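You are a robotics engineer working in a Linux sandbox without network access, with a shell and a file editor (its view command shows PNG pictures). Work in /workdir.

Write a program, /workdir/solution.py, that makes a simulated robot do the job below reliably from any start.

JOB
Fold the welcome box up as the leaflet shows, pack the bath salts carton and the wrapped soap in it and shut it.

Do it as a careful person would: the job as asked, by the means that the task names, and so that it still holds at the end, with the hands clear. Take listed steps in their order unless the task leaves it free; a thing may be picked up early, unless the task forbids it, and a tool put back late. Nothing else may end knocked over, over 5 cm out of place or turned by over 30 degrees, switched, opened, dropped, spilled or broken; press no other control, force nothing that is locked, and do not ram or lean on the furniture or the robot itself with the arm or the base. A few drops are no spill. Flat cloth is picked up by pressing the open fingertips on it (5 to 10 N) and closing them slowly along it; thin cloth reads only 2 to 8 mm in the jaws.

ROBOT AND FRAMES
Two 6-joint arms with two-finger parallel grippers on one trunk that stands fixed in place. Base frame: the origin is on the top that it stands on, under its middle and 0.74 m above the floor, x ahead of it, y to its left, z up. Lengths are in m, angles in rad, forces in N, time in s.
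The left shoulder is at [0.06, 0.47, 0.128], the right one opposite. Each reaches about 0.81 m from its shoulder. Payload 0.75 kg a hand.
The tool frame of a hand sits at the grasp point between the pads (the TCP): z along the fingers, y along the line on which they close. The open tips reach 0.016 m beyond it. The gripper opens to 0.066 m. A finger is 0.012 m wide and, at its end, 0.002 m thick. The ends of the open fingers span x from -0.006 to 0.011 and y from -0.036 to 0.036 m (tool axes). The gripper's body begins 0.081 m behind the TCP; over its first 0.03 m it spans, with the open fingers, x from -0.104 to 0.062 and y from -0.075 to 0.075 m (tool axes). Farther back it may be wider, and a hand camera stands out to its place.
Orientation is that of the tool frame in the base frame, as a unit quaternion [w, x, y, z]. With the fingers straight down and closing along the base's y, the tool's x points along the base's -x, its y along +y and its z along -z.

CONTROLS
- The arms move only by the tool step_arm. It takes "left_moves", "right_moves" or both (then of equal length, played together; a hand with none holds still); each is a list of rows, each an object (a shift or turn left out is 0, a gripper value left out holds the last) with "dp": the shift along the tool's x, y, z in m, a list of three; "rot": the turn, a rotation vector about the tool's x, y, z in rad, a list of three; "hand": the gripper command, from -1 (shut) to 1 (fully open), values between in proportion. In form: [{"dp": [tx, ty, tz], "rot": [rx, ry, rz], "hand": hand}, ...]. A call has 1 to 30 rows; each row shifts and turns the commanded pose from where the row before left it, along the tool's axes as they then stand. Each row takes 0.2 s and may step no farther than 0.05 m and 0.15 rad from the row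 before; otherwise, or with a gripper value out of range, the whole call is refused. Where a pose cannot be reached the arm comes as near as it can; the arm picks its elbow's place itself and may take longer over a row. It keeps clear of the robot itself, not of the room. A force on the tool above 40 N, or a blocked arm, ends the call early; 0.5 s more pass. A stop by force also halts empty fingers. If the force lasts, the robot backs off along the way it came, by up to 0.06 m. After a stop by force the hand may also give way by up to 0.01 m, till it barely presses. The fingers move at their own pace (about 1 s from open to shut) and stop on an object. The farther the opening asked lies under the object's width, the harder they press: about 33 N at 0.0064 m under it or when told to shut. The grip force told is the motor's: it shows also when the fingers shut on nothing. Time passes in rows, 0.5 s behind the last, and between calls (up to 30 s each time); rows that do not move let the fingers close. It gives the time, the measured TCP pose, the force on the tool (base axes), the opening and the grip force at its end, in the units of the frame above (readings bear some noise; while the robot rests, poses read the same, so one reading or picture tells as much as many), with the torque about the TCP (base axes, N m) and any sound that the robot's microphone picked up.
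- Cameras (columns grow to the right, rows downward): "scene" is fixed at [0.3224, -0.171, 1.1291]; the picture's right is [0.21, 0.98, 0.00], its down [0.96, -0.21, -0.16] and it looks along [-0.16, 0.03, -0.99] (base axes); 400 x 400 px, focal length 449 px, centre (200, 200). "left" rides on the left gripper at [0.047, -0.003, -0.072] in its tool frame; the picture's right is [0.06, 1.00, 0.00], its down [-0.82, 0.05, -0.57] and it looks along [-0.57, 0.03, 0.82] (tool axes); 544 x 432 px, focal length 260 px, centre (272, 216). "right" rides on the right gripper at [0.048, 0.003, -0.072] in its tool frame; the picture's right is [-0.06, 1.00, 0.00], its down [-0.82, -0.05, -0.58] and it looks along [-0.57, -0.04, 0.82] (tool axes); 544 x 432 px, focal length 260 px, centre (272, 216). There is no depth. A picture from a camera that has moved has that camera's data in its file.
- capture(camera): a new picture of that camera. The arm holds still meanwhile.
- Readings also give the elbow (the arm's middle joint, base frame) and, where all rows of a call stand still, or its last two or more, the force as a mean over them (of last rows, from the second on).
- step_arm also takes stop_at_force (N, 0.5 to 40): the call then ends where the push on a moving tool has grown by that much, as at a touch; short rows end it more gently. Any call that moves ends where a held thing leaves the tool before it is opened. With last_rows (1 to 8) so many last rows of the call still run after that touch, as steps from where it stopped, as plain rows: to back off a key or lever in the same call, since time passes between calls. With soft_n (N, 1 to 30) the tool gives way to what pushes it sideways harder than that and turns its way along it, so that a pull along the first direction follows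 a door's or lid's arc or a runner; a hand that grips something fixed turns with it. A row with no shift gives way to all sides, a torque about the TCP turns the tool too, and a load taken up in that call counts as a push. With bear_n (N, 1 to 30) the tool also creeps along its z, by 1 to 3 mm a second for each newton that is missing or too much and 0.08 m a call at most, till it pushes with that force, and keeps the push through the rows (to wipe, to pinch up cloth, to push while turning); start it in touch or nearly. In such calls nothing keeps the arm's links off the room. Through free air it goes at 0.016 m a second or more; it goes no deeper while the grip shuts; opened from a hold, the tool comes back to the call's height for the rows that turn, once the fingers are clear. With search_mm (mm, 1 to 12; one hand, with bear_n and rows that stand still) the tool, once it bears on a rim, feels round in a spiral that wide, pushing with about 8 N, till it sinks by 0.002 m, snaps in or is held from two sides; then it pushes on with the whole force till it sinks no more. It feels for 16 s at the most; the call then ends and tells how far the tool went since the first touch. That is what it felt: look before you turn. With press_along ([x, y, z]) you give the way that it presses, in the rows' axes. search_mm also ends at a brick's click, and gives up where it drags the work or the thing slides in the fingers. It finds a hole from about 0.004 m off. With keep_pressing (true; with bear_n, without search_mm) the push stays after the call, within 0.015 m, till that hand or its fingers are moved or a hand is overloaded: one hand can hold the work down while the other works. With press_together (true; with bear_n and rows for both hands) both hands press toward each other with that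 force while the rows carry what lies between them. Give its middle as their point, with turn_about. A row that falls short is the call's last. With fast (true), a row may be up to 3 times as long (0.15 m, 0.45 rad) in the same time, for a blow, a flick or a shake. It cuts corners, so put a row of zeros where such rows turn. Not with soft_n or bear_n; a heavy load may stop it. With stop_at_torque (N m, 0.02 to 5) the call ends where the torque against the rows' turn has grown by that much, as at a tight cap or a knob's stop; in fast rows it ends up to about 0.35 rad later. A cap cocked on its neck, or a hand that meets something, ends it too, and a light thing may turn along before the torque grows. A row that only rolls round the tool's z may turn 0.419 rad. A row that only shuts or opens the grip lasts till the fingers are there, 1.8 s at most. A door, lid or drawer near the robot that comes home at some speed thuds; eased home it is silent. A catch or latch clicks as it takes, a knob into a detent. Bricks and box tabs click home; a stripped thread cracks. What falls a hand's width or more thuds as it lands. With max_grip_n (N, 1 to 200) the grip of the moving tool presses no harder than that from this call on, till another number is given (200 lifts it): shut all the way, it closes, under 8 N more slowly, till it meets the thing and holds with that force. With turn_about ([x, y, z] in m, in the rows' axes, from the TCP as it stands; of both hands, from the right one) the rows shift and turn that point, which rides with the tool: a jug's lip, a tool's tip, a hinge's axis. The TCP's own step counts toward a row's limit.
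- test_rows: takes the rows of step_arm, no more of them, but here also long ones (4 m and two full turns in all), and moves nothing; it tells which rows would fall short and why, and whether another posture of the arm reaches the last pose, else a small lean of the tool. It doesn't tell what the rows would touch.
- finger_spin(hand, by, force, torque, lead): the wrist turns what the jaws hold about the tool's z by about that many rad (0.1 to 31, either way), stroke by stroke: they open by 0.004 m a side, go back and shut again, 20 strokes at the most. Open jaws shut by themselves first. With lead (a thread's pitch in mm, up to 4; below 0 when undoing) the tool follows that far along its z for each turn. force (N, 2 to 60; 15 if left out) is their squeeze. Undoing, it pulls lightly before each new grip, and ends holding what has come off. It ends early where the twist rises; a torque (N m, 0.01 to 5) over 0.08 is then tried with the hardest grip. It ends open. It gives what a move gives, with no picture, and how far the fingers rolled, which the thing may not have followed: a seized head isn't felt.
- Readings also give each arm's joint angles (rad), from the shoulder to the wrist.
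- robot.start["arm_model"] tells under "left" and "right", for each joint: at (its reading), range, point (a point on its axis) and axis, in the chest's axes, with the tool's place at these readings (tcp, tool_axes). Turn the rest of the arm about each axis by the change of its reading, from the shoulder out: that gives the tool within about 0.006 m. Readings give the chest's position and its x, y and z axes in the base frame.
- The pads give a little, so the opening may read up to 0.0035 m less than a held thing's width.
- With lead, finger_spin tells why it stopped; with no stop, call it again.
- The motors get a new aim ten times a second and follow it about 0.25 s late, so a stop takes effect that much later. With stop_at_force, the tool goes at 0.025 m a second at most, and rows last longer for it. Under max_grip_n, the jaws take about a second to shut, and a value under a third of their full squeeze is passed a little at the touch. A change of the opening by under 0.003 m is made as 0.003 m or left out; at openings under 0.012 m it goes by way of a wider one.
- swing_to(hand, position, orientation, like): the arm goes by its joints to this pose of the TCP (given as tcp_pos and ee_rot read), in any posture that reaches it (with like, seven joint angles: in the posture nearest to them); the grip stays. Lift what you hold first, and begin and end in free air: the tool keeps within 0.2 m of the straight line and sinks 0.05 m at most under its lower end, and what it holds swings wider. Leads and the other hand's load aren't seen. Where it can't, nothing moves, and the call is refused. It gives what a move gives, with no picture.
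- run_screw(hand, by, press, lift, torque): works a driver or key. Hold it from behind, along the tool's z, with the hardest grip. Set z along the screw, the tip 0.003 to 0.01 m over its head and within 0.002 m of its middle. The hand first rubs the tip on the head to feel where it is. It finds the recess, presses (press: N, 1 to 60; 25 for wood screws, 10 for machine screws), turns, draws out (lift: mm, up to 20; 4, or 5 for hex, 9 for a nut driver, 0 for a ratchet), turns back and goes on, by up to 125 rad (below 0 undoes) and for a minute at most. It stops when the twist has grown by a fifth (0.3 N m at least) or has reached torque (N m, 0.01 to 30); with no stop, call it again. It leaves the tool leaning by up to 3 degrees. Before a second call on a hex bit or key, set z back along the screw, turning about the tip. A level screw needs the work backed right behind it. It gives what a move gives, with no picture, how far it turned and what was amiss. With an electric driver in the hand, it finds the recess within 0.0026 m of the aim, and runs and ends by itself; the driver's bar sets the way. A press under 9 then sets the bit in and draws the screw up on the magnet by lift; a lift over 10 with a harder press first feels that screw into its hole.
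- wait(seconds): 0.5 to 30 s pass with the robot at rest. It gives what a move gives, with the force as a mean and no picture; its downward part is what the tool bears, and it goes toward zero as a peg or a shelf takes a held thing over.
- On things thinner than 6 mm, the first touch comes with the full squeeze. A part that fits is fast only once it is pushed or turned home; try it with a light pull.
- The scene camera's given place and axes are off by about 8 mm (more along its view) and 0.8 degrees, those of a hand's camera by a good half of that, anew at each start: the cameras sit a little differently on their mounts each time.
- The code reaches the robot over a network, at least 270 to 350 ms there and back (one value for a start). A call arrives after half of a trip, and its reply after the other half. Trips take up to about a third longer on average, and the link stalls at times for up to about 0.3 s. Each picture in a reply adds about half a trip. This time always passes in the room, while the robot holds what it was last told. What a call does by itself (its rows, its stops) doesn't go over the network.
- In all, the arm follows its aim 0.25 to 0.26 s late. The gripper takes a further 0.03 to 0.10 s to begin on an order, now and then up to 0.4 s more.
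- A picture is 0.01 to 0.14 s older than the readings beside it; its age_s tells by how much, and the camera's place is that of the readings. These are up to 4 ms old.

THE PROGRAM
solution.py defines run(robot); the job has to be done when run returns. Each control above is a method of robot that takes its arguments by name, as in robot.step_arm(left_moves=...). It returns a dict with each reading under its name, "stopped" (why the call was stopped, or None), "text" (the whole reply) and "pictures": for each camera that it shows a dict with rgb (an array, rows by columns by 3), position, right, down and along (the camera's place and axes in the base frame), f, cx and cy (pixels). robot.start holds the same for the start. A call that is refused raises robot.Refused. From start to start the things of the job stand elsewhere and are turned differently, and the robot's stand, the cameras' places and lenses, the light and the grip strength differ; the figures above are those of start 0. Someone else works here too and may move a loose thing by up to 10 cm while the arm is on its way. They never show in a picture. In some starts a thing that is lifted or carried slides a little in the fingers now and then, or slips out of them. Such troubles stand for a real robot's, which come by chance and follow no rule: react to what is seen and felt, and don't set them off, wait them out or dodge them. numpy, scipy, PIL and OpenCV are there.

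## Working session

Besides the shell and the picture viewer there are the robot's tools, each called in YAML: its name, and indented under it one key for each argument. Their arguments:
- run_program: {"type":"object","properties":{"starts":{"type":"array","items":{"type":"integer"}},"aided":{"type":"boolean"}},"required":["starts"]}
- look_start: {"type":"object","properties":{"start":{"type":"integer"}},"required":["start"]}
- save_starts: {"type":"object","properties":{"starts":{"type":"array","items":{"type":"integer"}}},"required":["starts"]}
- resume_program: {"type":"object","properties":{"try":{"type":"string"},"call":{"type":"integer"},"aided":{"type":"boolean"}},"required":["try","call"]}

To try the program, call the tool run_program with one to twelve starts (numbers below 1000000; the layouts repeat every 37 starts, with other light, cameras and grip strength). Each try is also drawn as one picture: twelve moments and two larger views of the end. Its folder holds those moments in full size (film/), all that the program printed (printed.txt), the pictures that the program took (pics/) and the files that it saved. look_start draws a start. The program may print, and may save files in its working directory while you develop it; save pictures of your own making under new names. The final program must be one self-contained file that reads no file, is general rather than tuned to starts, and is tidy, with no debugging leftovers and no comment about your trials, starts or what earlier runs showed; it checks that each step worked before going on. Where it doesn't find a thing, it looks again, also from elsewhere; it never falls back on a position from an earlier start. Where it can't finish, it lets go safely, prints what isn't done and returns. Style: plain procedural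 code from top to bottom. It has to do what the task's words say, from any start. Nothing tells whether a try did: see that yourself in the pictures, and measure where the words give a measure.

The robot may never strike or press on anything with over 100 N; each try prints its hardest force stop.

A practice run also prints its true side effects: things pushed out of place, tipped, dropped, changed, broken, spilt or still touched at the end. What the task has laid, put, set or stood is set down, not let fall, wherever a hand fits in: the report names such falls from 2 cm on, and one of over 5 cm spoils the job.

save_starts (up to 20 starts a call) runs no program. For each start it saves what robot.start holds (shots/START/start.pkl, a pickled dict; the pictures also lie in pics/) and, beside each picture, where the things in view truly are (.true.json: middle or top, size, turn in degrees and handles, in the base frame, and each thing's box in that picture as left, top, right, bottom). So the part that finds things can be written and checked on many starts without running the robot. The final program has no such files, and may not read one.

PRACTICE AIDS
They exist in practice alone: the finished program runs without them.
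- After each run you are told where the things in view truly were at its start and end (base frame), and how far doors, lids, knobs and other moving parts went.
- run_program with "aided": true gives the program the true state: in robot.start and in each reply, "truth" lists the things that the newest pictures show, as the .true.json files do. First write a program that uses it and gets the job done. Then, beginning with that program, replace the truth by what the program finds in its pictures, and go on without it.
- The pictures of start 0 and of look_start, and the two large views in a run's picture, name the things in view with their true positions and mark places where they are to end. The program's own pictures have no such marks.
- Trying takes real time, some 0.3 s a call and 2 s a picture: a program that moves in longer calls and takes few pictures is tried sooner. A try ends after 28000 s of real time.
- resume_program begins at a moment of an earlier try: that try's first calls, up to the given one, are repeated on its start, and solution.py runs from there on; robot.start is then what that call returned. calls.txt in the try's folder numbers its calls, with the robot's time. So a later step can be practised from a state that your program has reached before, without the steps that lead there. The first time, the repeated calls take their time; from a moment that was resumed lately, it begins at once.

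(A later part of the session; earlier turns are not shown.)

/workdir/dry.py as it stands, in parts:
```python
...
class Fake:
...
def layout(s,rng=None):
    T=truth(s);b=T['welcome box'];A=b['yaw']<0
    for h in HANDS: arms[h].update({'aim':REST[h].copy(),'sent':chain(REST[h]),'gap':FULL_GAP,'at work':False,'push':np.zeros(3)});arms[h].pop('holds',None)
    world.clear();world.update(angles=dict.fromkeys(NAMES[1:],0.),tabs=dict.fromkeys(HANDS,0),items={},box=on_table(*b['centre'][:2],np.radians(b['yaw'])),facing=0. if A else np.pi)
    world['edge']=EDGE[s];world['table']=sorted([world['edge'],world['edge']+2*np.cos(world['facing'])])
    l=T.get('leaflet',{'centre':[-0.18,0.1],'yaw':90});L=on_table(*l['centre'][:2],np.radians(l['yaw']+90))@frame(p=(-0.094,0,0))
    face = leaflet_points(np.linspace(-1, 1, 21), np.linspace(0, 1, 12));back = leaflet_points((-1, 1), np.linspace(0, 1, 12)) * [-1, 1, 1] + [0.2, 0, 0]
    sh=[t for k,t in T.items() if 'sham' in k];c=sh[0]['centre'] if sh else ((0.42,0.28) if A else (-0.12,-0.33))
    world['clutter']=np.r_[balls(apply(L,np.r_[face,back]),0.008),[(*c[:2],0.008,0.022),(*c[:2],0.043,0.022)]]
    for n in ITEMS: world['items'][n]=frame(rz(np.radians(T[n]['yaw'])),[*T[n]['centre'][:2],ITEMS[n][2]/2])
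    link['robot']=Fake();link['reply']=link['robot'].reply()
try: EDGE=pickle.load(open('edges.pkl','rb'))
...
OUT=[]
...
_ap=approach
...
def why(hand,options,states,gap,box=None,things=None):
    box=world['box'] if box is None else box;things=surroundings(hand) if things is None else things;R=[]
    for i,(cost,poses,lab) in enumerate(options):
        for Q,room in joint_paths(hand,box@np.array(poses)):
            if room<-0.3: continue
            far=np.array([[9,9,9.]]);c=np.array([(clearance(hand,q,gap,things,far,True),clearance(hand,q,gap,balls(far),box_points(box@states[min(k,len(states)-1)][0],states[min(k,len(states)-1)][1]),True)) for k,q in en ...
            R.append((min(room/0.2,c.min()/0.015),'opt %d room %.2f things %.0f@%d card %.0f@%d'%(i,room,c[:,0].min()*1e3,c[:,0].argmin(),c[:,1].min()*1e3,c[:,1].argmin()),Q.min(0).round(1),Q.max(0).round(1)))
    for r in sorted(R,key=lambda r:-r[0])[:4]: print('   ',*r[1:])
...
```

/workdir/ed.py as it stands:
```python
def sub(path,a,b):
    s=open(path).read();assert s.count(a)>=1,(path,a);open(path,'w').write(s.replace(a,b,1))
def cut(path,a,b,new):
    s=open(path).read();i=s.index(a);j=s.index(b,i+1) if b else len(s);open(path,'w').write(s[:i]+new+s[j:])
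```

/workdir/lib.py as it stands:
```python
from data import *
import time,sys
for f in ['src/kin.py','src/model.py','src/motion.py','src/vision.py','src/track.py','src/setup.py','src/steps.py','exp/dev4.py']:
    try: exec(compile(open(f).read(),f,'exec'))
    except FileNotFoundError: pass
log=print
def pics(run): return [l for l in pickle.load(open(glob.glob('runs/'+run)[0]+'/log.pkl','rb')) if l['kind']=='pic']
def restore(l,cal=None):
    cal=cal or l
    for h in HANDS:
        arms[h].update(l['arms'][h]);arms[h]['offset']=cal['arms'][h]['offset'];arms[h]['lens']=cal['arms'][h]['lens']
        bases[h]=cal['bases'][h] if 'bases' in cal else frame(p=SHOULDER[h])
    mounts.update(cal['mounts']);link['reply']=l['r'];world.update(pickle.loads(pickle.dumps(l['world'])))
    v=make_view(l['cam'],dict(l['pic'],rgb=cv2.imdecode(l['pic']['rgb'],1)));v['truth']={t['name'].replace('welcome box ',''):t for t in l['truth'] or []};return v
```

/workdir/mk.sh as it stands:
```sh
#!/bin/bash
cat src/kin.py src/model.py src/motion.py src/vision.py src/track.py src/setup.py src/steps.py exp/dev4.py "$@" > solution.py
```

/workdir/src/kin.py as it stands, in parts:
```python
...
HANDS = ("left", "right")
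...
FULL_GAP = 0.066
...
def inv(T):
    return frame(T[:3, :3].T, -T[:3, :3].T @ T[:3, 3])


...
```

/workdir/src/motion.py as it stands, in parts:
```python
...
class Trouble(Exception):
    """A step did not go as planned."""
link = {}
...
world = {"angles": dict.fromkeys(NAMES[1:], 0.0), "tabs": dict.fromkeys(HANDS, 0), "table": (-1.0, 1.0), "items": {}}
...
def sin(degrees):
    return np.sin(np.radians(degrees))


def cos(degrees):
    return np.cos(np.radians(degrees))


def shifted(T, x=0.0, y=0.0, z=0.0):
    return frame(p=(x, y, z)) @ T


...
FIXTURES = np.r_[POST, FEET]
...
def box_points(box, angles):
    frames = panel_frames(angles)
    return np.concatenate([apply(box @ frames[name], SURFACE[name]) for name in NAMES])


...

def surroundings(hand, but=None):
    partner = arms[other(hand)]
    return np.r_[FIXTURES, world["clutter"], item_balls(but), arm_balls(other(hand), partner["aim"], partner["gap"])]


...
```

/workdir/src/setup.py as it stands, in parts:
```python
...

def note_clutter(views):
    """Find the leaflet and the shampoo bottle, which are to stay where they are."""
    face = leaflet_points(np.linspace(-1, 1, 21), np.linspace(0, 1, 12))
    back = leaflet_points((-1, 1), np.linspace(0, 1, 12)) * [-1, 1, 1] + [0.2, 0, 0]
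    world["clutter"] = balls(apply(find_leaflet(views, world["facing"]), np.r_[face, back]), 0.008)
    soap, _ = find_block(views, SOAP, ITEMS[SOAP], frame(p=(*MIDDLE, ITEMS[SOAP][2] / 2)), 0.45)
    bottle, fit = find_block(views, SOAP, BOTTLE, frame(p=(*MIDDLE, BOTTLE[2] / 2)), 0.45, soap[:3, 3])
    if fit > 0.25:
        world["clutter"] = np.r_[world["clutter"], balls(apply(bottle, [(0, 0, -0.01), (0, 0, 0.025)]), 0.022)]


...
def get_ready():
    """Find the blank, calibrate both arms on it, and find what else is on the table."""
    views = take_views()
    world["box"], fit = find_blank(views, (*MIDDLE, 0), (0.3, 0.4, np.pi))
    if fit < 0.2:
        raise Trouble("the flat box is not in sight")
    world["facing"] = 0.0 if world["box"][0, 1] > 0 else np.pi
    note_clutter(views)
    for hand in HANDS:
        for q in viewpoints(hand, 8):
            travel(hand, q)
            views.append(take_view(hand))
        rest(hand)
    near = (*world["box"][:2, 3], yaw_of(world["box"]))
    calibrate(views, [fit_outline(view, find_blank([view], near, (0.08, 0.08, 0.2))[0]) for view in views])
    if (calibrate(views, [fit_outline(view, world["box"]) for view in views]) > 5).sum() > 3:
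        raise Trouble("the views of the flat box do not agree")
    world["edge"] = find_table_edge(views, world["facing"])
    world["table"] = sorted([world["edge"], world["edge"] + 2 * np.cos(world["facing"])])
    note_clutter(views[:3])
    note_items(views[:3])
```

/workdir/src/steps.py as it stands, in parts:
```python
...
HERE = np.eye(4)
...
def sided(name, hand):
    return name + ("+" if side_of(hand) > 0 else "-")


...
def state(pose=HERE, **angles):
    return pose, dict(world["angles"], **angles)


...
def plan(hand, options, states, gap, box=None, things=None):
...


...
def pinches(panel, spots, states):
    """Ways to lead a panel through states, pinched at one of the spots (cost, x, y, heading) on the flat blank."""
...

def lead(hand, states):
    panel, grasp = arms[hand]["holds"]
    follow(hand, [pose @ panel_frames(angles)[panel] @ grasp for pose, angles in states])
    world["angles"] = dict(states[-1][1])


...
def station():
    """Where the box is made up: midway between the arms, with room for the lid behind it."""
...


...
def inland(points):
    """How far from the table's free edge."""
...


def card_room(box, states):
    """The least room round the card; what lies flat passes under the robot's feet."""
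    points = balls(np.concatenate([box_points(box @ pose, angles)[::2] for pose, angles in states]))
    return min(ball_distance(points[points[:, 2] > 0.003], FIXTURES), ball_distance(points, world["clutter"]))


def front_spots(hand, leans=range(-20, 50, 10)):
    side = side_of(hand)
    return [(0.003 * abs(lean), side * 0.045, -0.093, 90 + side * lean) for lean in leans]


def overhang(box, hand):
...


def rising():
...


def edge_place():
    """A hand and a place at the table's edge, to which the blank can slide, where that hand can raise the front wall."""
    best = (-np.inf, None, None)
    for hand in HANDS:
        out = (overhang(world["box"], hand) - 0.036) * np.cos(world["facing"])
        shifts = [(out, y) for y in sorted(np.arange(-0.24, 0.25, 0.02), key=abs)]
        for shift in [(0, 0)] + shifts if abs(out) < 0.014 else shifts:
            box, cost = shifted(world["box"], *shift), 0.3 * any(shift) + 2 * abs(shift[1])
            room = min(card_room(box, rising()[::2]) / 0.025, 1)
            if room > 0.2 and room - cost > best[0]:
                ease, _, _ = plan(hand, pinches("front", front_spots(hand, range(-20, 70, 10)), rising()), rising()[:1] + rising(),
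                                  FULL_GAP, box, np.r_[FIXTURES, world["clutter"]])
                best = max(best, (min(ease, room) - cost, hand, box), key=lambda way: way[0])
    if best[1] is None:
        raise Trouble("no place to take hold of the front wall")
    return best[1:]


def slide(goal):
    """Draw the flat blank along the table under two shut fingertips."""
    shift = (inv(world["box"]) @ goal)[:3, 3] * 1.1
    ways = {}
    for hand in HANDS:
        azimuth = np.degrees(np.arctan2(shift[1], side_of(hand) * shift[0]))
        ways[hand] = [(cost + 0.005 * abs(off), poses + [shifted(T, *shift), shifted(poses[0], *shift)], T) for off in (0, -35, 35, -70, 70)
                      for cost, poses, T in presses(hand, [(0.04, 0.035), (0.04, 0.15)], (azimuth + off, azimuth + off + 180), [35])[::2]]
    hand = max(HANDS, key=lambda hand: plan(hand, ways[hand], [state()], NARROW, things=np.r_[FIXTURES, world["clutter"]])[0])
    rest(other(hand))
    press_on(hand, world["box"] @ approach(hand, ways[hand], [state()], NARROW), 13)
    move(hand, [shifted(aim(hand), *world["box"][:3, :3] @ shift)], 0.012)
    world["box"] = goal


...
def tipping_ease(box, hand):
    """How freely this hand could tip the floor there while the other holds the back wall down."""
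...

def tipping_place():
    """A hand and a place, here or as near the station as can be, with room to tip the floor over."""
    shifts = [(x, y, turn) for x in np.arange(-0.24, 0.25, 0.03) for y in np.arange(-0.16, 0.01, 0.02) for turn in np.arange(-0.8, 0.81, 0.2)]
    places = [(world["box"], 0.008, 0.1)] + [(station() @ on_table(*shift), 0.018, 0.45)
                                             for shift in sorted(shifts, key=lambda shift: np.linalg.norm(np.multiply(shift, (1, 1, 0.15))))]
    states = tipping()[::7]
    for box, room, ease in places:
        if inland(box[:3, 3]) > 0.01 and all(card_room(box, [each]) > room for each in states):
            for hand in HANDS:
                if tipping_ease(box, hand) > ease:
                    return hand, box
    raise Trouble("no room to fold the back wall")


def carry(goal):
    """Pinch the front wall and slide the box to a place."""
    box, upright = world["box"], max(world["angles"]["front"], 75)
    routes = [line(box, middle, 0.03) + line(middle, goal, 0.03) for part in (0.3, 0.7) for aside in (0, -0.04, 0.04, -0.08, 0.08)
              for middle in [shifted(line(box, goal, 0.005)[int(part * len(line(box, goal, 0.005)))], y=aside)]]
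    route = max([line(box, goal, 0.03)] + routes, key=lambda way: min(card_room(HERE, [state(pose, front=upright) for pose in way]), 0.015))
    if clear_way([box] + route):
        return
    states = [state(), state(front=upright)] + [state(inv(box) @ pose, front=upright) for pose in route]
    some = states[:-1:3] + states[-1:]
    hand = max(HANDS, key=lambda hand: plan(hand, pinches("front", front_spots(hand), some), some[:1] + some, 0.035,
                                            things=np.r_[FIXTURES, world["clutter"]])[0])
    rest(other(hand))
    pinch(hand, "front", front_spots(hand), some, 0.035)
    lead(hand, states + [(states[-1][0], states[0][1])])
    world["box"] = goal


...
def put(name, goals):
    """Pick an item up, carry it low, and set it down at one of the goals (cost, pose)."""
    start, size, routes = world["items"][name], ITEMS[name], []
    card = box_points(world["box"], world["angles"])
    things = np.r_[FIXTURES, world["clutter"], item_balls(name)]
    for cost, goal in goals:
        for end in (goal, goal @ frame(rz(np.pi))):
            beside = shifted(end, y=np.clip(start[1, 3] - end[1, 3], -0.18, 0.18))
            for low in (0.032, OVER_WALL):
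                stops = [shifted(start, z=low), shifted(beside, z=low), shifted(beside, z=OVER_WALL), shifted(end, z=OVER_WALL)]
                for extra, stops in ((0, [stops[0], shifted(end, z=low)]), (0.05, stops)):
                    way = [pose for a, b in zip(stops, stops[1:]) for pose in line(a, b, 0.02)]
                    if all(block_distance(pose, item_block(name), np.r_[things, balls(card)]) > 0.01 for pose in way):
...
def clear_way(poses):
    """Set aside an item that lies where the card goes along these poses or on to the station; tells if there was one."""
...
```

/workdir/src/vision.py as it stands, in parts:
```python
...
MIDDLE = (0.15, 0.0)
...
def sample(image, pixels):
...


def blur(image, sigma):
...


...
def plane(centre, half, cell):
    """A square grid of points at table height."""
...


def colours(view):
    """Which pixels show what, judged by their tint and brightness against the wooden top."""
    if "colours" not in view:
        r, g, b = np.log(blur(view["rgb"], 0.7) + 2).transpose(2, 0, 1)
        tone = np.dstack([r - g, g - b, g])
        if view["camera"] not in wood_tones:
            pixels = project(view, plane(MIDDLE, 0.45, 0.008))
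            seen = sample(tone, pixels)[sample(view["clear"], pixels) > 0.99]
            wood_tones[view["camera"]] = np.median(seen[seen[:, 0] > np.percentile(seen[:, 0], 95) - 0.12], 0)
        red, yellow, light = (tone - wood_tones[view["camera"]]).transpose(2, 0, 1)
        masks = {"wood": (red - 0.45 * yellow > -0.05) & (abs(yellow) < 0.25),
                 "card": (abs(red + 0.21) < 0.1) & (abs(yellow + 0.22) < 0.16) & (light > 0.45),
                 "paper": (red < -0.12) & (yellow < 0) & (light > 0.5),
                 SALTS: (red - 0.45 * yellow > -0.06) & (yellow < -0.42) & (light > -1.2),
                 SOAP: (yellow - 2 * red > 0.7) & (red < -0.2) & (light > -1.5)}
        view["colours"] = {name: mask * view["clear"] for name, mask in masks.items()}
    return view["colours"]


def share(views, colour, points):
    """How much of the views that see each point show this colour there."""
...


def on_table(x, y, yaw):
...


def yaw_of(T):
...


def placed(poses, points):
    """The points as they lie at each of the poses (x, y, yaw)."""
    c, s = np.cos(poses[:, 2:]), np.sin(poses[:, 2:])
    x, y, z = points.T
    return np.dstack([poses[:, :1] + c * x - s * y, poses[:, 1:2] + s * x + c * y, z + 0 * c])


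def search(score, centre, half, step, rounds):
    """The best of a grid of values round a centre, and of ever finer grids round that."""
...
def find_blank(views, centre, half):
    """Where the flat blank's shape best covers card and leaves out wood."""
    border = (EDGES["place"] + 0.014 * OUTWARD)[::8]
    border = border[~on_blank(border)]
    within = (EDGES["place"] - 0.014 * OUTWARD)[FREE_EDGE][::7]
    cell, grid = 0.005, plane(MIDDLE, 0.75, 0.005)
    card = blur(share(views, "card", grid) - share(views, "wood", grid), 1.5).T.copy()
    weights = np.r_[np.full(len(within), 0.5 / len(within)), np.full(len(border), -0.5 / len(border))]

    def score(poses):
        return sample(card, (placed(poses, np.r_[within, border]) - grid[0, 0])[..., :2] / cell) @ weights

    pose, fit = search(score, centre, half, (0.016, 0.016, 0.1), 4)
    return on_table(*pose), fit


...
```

```bash
cd /workdir && python3 - <<'E'
from ed import *
s='src/steps.py'
cut(s,'def card_room','def front_spots','''def card_room(poses, angles, lifted=0.003):
    """The room round the card at each of the poses (x, y, yaw); what is not lifted passes under the robot's feet."""
    points = box_points(HERE, angles)
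    points = points[points[:, 2] < 0.06][::3]
    fixtures, clutter = sample(world["room"], (placed(poses, points) - TABLE[0, 0])[..., 1::-1] / CELL).transpose(2, 0, 1)
    return np.minimum(fixtures[:, points[:, 2] > lifted].min(1), clutter.min(1))


''')
cut(s,'def edge_place','def slide','''def edge_place():
    """A hand and a place at the table's edge, to which the blank can slide, where that hand can raise the front wall."""
    best, states = (-np.inf, None, None), rising()
    for hand in HANDS:
        out = (overhang(world["box"], hand) - 0.036) * np.cos(world["facing"])
        shifts = [(out, y) for y in sorted(np.arange(-0.15, 0.16, 0.015), key=abs)]
        for shift in [(0, 0)] + shifts if abs(out) < 0.014 else shifts:
            box, cost = shifted(world["box"], *shift), 0.3 * any(shift) + 2 * abs(shift[1])
            room = min(card_room(flat_pose(box)[None], states[3][1])[0] / 0.02, 1)
            if room > 0.2 and room - cost > best[0]:
                ease, _, _ = plan(hand, pinches("front", front_spots(hand, range(-20, 70, 10)), states), states[:1] + states,
                                  FULL_GAP, box, scenery())
                best = max(best, (min(ease, room) - cost, hand, box), key=lambda way: way[0])
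    if best[1] is None:
        raise Trouble("no place to take hold of the front wall")
    return best[1:]


''')
cut(s,'def tipping_place','    if clear_way([box] + route)','''def tipping_place():
    """A hand and a place, here or as near as can be, with room to tip the floor over."""
    here = flat_pose(world["box"])
    places = np.r_[[here], flat_pose(station()) + np.mgrid[-0.2:0.2:0.01, -0.2:0.2:0.01, -0.63:0.64:0.07].reshape(3, -1).T]
    room = np.concatenate([card_room(part, state(front=90)[1], 0) for part in np.array_split(places, 30)])
    merit = 15 * np.minimum(room, 0.016) - np.linalg.norm((places - here) * [1, 1, 0.1], axis=1)
    merit[0] += 1
    merit[(room < 0.002) | (inland(places) < 0)] = -np.inf
    while merit.max() > -np.inf:
        place = places[merit.argmax()]
        for hand in HANDS:
            if tipping_ease(on_table(*place), hand) > (0.5 if merit.argmax() else 0.15):
                return hand, on_table(*place)
        merit[np.linalg.norm((places - place) * [1, 1, 0.2], axis=1) < (0.02 if merit.argmax() else 0.005)] = -np.inf
    raise Trouble("no room to fold the back wall")


def carry(goal):
    """Pinch the front wall and slide the box to a place, on the arc that leaves it most room."""
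    box, upright = world["box"], max(world["angles"]["front"], 80)
    straight = np.linspace(flat_pose(box), flat_pose(goal), 13)
    bulge = sin(np.linspace(0, 180, 13))[:, None]

    def score(bends):
        room = card_room((straight + bulge * bends[:, None]).reshape(-1, 3), state(front=upright)[1]).reshape(len(bends), -1)
        return -np.exp(-room / 0.005).mean(1) - np.linalg.norm(bends * [1, 1, 0.1], axis=1)

    bend, _ = search(score, (0, 0, 0), (0.08, 0.08, 0.6), (0.02, 0.02, 0.15), 3)
    route = [on_table(*pose) for pose in straight + bulge * bend]
''')
sub(s,'clear_way([box] + route)','clear_way(route)')
sub(s,'''    states = [state(), state(front=upright)] + [state(inv(box) @ pose, front=upright) for pose in route]
    some = states[:-1:3] + states[-1:]
    hand = max(HANDS, key=lambda hand: plan(hand, pinches("front", front_spots(hand), some), some[:1] + some, 0.035,
                                            things=np.r_[FIXTURES, world["clutter"]])[0])
''','''    states = [state()] + [state(inv(box) @ pose, front=upright) for pose in route] + [state(inv(box) @ goal)]
    some = states[::2]
    hand = max(HANDS, key=lambda hand: plan(hand, pinches("front", front_spots(hand), some), some[:1] + some, 0.035, things=scenery())[0])
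''')
sub(s,'lead(hand, states + [(states[-1][0], states[0][1])])','lead(hand, states)')
t=open(s).read().replace('np.r_[FIXTURES, world["clutter"]]','scenery()').replace('np.r_[FIXTURES, world["clutter"], ','np.r_[scenery(), ');open(s,'w').write(t)
m='src/motion.py'
sub(m,'def surroundings','''def scenery():
    return np.r_[FIXTURES, world["clutter"]]


def surroundings''')
sub(m,'np.r_[FIXTURES, world["clutter"], item','np.r_[scenery(), item')
v='src/vision.py'
sub(v,'def placed(','''def flat_pose(T):
    return np.array([*T[:2, 3], yaw_of(T)])


def placed(''')
sub(v,'def colours(','''CELL = 0.005
TABLE = plane(MIDDLE, 0.75, CELL)


def colours(''')
sub(v,'''    cell, grid = 0.005, plane(MIDDLE, 0.75, 0.005)
    card = blur(share(views, "card", grid) - share(views, "wood", grid), 1.5).T.copy()''','''    card = blur(share(views, "card", TABLE) - share(views, "wood", TABLE), 1.5)''')
sub(v,'- grid[0, 0])[..., :2] / cell) @ weights','- TABLE[0, 0])[..., 1::-1] / CELL) @ weights')
p='src/setup.py'
sub(p,'''0.022)]
''','''0.022)]
    map_room()
''')
sub(p,'def note_clutter','''def map_room():
    """Note how far each place on the table is from the robot's feet, and from the clutter."""
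    places = TABLE[..., :2].reshape(-1, 2)
    rooms = [(cdist(places, low[:, :2]) - low[:, 3]).min(1) for things in (FIXTURES, world["clutter"]) for low in [things[things[:, 2] < 0.06]]]
    world["room"] = np.stack(rooms, 1).reshape(*TABLE.shape[:2], 2).astype(np.float32)


def note_clutter''')
sub(p,'near = (*world["box"][:2, 3], yaw_of(world["box"]))','near = flat_pose(world["box"])')
sub('dry.py',"    link['robot']=Fake()","    map_room();link['robot']=Fake()")
E
cat > dr.sh <<'E'
#!/bin/bash
export OMP_NUM_THREADS=1 OPENBLAS_NUM_THREADS=1; st=$1; shift; echo $@ | xargs -n 1 -P 2 python3 dry.py $st 2>&1 | cut -c1-230
E
chmod +x dr.sh; ./dr.sh - 1 30 2 20
```

```text
    opt 8 room -0.03 things 21@1 card 7@23 [-1.4 -0.   2.1 -1.8 -0.6 -1.1] [-0.8  0.3  2.5  1.5 -0.2  1.2]
    opt 5 room -0.06 things 6@1 card 7@23 [-1.4  0.   2.1 -1.8 -0.6 -1.1] [-0.7  0.3  2.5  1.8 -0.1  1.2]
    opt 7 room -0.06 things 21@1 card 24@1 [-1.3 -0.   2.2 -1.5 -0.3 -1.1] [-0.8  0.2  2.5  1.5 -0.1  1.2]
    opt 2 room -0.07 things 8@2 card 7@23 [-1.4  0.   2.1 -1.8 -0.8 -1.1] [-0.6  0.3  2.5  2.  -0.1  1.2]
1 RF[b 22,31] RF[w 32,22] RF(-2,-5,-110) RF FB(8,-11,-122) FB r0.22 C(19,0,-90) SF l0.23 fe be l-inf FAIL fold_back_ear push_over approach approach: no room for the left hand | 453s cpu 10
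    opt 8 room -0.03 things 24@1 card 7@23 [-1.4 -0.   2.1 -1.8 -0.6 -1.1] [-0.8  0.3  2.5  1.5 -0.2  1.2]
    opt 5 room -0.06 things 24@1 card 7@23 [-1.4  0.   2.1 -1.8 -0.6 -1.1] [-0.7  0.3  2.5  1.8 -0.1  1.2]
    opt 7 room -0.06 things 24@1 card 24@1 [-1.3 -0.   2.2 -1.5 -0.3 -1.1] [-0.8  0.2  2.5  1.5 -0.1  1.2]
    opt 2 room -0.07 things 23@1 card 7@23 [-1.4  0.   2.1 -1.8 -0.8 -1.1] [-0.6  0.3  2.5  2.  -0.1  1.2]
30 RF[b 6,23] RF[w 28,29] RF(-5,-21,-124) RF r0.29 FB(5,-15,-118) FB C(19,0,-90) SF l0.23 fe be l-inf FAIL fold_back_ear push_over approach approach: no room for the left hand | 428s cpu 10
2 RF[b 32,22] RF[w 24,32] RF(-8,-20,-58) FAIL look watch travel: no free way for the left arm | 79s cpu 3
    opt 8 room -0.03 things 24@1 card 7@23 [-1.4 -0.   2.1 -1.8 -0.6 -1.1] [-0.8  0.3  2.5  1.5 -0.2  1.2]
    opt 5 room -0.06 things 9@1 card 7@23 [-1.4  0.   2.1 -1.8 -0.6 -1.1] [-0.7  0.3  2.5  1.8 -0.1  1.2]
    opt 7 room -0.06 things 24@1 card 24@1 [-1.3 -0.   2.2 -1.5 -0.3 -1.1] [-0.8  0.2  2.5  1.5 -0.1  1.2]
    opt 2 room -0.07 things 6@1 card 7@23 [-1.4  0.   2.1 -1.8 -0.8 -1.1] [-0.6  0.3  2.5  2.  -0.1  1.2]
20 RF[w 32,24] RF(-1,-21,-125) RF FB(8,-14,-118) FB C(19,0,-90) SF l0.23 fe be l-inf FAIL fold_back_ear push_over approach approach: no room for the left hand | 376s cpu 7
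```

```bash
cd /workdir && cat > d2.py <<'E'
__name__='x';exec(open('dry.py').read())
def approach(hand,options,states,gap):
    e=plan(hand,[(c*0.01,p,(c,l)) for c,p,l in options],states,gap);OUT.append('%.1f'%e[0])
    if VERB and e[0]<0.5: why(hand,options,states,gap)
    return _ap(hand,options,states,gap)
ears={e+s:86 for e in EARS for s in '+-'}
def W(h): return {sided(n,h):90 for n in SIDE_WALL+EARS}
def test(s,x,names=None):
    OUT.clear();h='left';layout(s)
    tray=dict(W('left'),**W('right'),front=89,back=87,lid=-16)
    for n,f,ang in (('SF',square_front,dict(front=60,back=62,lid=5)),('fe',fold_front_ear,dict(front=90,back=62,lid=5)),('be',fold_back_ear,{'front':90,'back':62,'lid':5,'front ear+':85,'front ear-':85}),('S1',fold_side,dict(ears,front=90,back=62,lid=5)),('S2',fold_side,dict(ears,**W('right'),front=90,back=87,lid=-16)),('w',fold_wing,tray),('T',fold_tuck,dict(tray,lid=-8,**{'wing+':80,'wing-':80})),('q',squeeze_wing,dict(tray,lid=0,tuck=68,**{'wing+':80,'wing-':80})),('L',shut_lid,dict(tray,lid=0,tuck=68,**{'wing+':99,'wing-':99}))):
        if names and n not in names: continue
        layout(s);world['items']={};world['box']=on_table(x,0,world['facing']-np.pi/2);world['angles'].update(ang);world['tabs']={k:2*(ang.get(sided('outer',k),0)>80) for k in HANDS};OUT.append(n)
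        try: f(h)
        except Trouble as e: OUT.append('X' if 'no room' in str(e) else 'WAY')
    print(s,x,' '.join(OUT),flush=True)
VERB=0
if len(sys.argv)>1: exec(sys.argv[1])
E
export OMP_NUM_THREADS=1; (python3 d2.py "[test(12,x) for x in (0.23,0.26,0.28)];[test(20,x) for x in (0.19,0.22,0.25)]" & python3 d2.py "[test(21,x) for x in (0.16,0.19,0.22,0.25,0.28)]"; wait) | sort
cat > d3.py <<'E'
__name__='x';exec(open('dry.py').read())
layout(1);h='right';st=rising()
for yaw in (-125,-110,-90,-60):
  print(yaw,end=': ')
  for y in (-0.12,-0.15,-0.18,-0.21,-0.24):
    B=on_table(0,y,np.radians(yaw));B=shifted(B,overhang(B,h)-0.036);o=pinches("front", front_spots(h, range(-20, 70, 10)), st)
    print('%.2f room %.0f ease %.2f'%(y,card_room(flat_pose(B)[None],st[3][1])[0]*1000,plan(h,o,st[:1]+st,FULL_GAP,B,scenery())[0]),end=' | ')
    if y==-0.18: K=B
  print();why(h,o,st[:1]+st,FULL_GAP,K,scenery())
E
python3 d3.py
```

```text
12 0.23 SF 1.0 1.0 fe 1.0 1.0 be 1.0 1.0 S1 1.0 1.0 1.0 S2 1.0 1.0 w 1.0 1.0 T 1.0 0.4 q 1.0 0.9 L 1.0 1.0
12 0.26 SF 1.0 1.0 fe 1.0 1.0 be 1.0 1.0 S1 1.0 1.0 1.0 S2 1.0 1.0 w 1.0 1.0 T 1.0 0.4 q 1.0 1.0 L 1.0 1.0
12 0.28 SF 1.0 1.0 fe 1.0 1.0 be 1.0 1.0 S1 1.0 1.0 1.0 S2 1.0 1.0 w 1.0 1.0 T 1.0 0.4 q 1.0 1.0 L 1.0 1.0
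20 0.19 SF 1.0 0.2 fe 1.0 1.0 be 1.0 -inf X S1 1.0 -inf X S2 1.0 -inf X w 1.0 1.0 T 1.0 0.1 q 1.0 1.0 L 1.0 1.0
20 0.22 SF 1.0 0.1 fe 1.0 1.0 be 1.0 -inf X S1 1.0 -inf X S2 1.0 -inf X w 1.0 0.9 T 1.0 0.2 q 1.0 1.0 L 1.0 1.0
20 0.25 SF 1.0 0.3 fe 1.0 1.0 be 1.0 -inf X S1 1.0 -inf X S2 1.0 0.0 LIMITl LIMITl w 1.0 -inf X T 1.0 0.2 q 1.0 1.0 L 1.0 1.0
21 0.16 SF 1.0 -0.0 fe 1.0 1.0 be 1.0 -inf X S1 1.0 1.0 -inf X S2 1.0 -inf X w 1.0 1.0 T 1.0 -inf X q 1.0 1.0 L 0.9 0.1
21 0.19 SF 1.0 0.2 fe 1.0 1.0 be 1.0 -inf X S1 1.0 1.0 -inf X S2 1.0 -inf X w 1.0 1.0 T 1.0 0.1 q 1.0 1.0 L 1.0 1.0
21 0.22 SF 1.0 0.1 fe 1.0 1.0 be 1.0 -inf X S1 1.0 1.0 -inf X S2 1.0 -inf X w 1.0 1.0 T 1.0 0.2 q 1.0 1.0 L 1.0 1.0
21 0.25 SF 1.0 0.3 fe 1.0 1.0 be 1.0 -inf X S1 1.0 1.0 0.0 LIMITl LIMITl S2 1.0 0.0 LIMITl LIMITl w 1.0 1.0 T 1.0 0.2 q 1.0 1.0 L 1.0 1.0
21 0.28 SF 1.0 0.3 fe 1.0 1.0 be 1.0 0.1 S1 1.0 1.0 0.4 LIMITl LIMITl S2 1.0 0.4 LIMITl LIMITl w 1.0 1.0 T 1.0 0.2 q 1.0 1.0 L 1.0 1.0
-125: -0.12 room -47 ease 0.47 | -0.15 room -42 ease 0.55 | -0.18 room -15 ease 0.62 | -0.21 room 15 ease 0.64 | -0.24 room 44 ease 0.21 | 
    opt 12 room 0.15 things 32@5 card 32@5 [ 2.5 -0.3  1.3 -1.4  0.7 -1.9] [ 2.7  0.9  2.6 -0.7  2.  -0.2]
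    opt 13 room 0.15 things 33@5 card 21@3 [ 2.5 -0.3  1.3 -1.4  0.7  1.2] [ 2.7  0.9  2.6 -0.7  2.   2.9]
    opt 14 room 0.23 things 31@5 card 10@5 [ 2.6 -0.1  1.4 -1.4  0.9 -1.9] [ 2.8  0.9  2.6 -0.8  1.9 -0.1]
    opt 10 room 0.05 things 34@5 card 34@5 [ 2.4 -0.4  1.1 -1.2  0.5 -2. ] [ 2.5  1.   2.6 -0.6  2.1 -0.6]
-110: -0.12 room -17 ease 0.50 | -0.15 room -24 ease 0.15 | -0.18 room -9 ease 0.14 | -0.21 room 17 ease 0.29 | -0.24 room 45 ease 0.14 | 
    opt 6 room 0.04 things 36@5 card 36@5 [ 1.8 -0.4  1.2 -0.5  0.4 -2.9] [ 2.5  0.9  2.6  0.5  2.1 -1.9]
    opt 7 room 0.04 things 37@5 card 37@5 [ 1.8 -0.4  1.2 -0.5  0.5  0.3] [2.5 0.9 2.6 0.5 2.2 1.2]
    opt 9 room 0.03 things 35@5 card 35@5 [ 2.  -0.5  1.3 -0.6  0.2  0.7] [2.6 0.9 2.7 0.1 2.  1.4]
    opt 8 room 0.02 things 35@5 card 35@5 [ 2.  -0.5  1.3 -0.6  0.2 -2.3] [ 2.6  0.9  2.7  0.1  2.  -1.7]
-90: -0.12 room 35 ease 0.93 | -0.15 room 36 ease 0.93 | -0.18 room 46 ease 0.93 | -0.21 room 62 ease 0.88 | -0.24 room 35 ease 0.93 | 
    opt 7 room 0.25 things 37@5 card 37@5 [ 1.7 -0.4  1.5 -0.7  0.6 -0.3] [2.7 0.8 2.5 0.7 1.9 1.2]
    opt 5 room 0.17 things 38@5 card 38@5 [ 1.7 -0.2  1.4 -0.6  0.8 -0.2] [2.6 0.8 2.4 0.6 2.  1.2]
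    opt 9 room 0.07 things 35@5 card 35@5 [ 1.7 -0.5  1.7 -0.8  0.4 -0.3] [2.8 0.7 2.7 0.8 1.8 1.3]
    opt 3 room 0.07 things 36@5 card 36@5 [ 1.6 -0.1  1.3 -0.5  1.  -0.2] [2.5 0.9 2.3 0.5 2.1 1.2]
-60: -0.12 room 121 ease 0.83 | -0.15 room 100 ease 0.93 | -0.18 room 75 ease 0.91 | -0.21 room 52 ease 0.90 | -0.24 room 25 ease 0.68 | 
    opt 1 room 0.24 things 26@6 card 35@5 [ 1.8  0.1  1.6 -0.6  1.3 -0.5] [2.8 0.8 2.  0.3 1.9 1.1]
    opt 3 room 0.20 things 36@5 card 36@5 [ 1.8  0.   1.7 -0.7  1.1 -0.5] [2.9 0.7 2.2 0.4 1.8 1.1]
    opt 5 room 0.11 things 38@5 card 38@5 [ 1.7 -0.1  1.9 -0.8  0.9 -0.6] [2.9 0.6 2.3 0.5 1.7 1.2]
    opt 7 room 0.03 things 37@5 card 37@5 [ 1.7 -0.2  2.  -0.9  0.7 -0.7] [3.  0.6 2.4 0.6 1.6 1.3]
```

```bash
cd /workdir && ls && wc -l src/*.py exp/*.py && cat mk.sh
```

```text
cal1.pkl
cal1.py
cal2.pkl
cal2.py
cal3.py
cal4.py
cal5.py
cal6.py
d1.py
d2.py
d3.py
data.py
dr.sh
dry.py
dump.py
ed.py
edges.pkl
exp
kinfit.py
lg.sh
lib.py
mk.sh
mk0.sh
mos.py
off.py
old
pics
reach1.py
rect0.py
rect1.py
runs
shots
show.py
solution.py
src
start0
t1.py
t2.py
t3.py
t4.py
t5.py
t6.py
tab.py
tab2.py
tc1.py
tc2.py
tc3.py
tt1.py
tt2.py
tt3.py
tt4.py
tv1.py
v
   125 src/kin.py
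    81 src/model.py
   340 src/motion.py
    73 src/setup.py
   731 src/steps.py
   105 src/track.py
   313 src/vision.py
    54 exp/dev.py
    63 exp/dev0.py
    33 exp/dev1.py
    63 exp/dev2.py
    18 exp/dev3.py
    33 exp/dev4.py
    16 exp/e1.py
    18 exp/e10.py
    26 exp/e11.py
    34 exp/e12.py
    24 exp/e13.py
    25 exp/e14.py
    19 exp/e15.py
    13 exp/e16.py
    19 exp/e2.py
    19 exp/e3.py
    17 exp/e4.py
    12 exp/e5.py
    21 exp/e6.py
    22 exp/e7.py
    26 exp/e8.py
     7 exp/e9.py
    14 exp/f1.py
     4 exp/f10.py
    14 exp/f11.py
     7 exp/f12.py
     9 exp/f2.py
    20 exp/f3.py
    28 exp/f4.py
    23 exp/f5.py
     9 exp/f6.py
     6 exp/f7.py
     6 exp/f8.py
    13 exp/f9.py
    46 exp/flatfit.py
     7 exp/g1.py
   108 exp/steps0.py
   110 exp/steps1.py
  2774 total
#!/bin/bash
cat src/kin.py src/model.py src/motion.py src/vision.py src/track.py src/setup.py src/steps.py exp/dev4.py "$@" > solution.py
```

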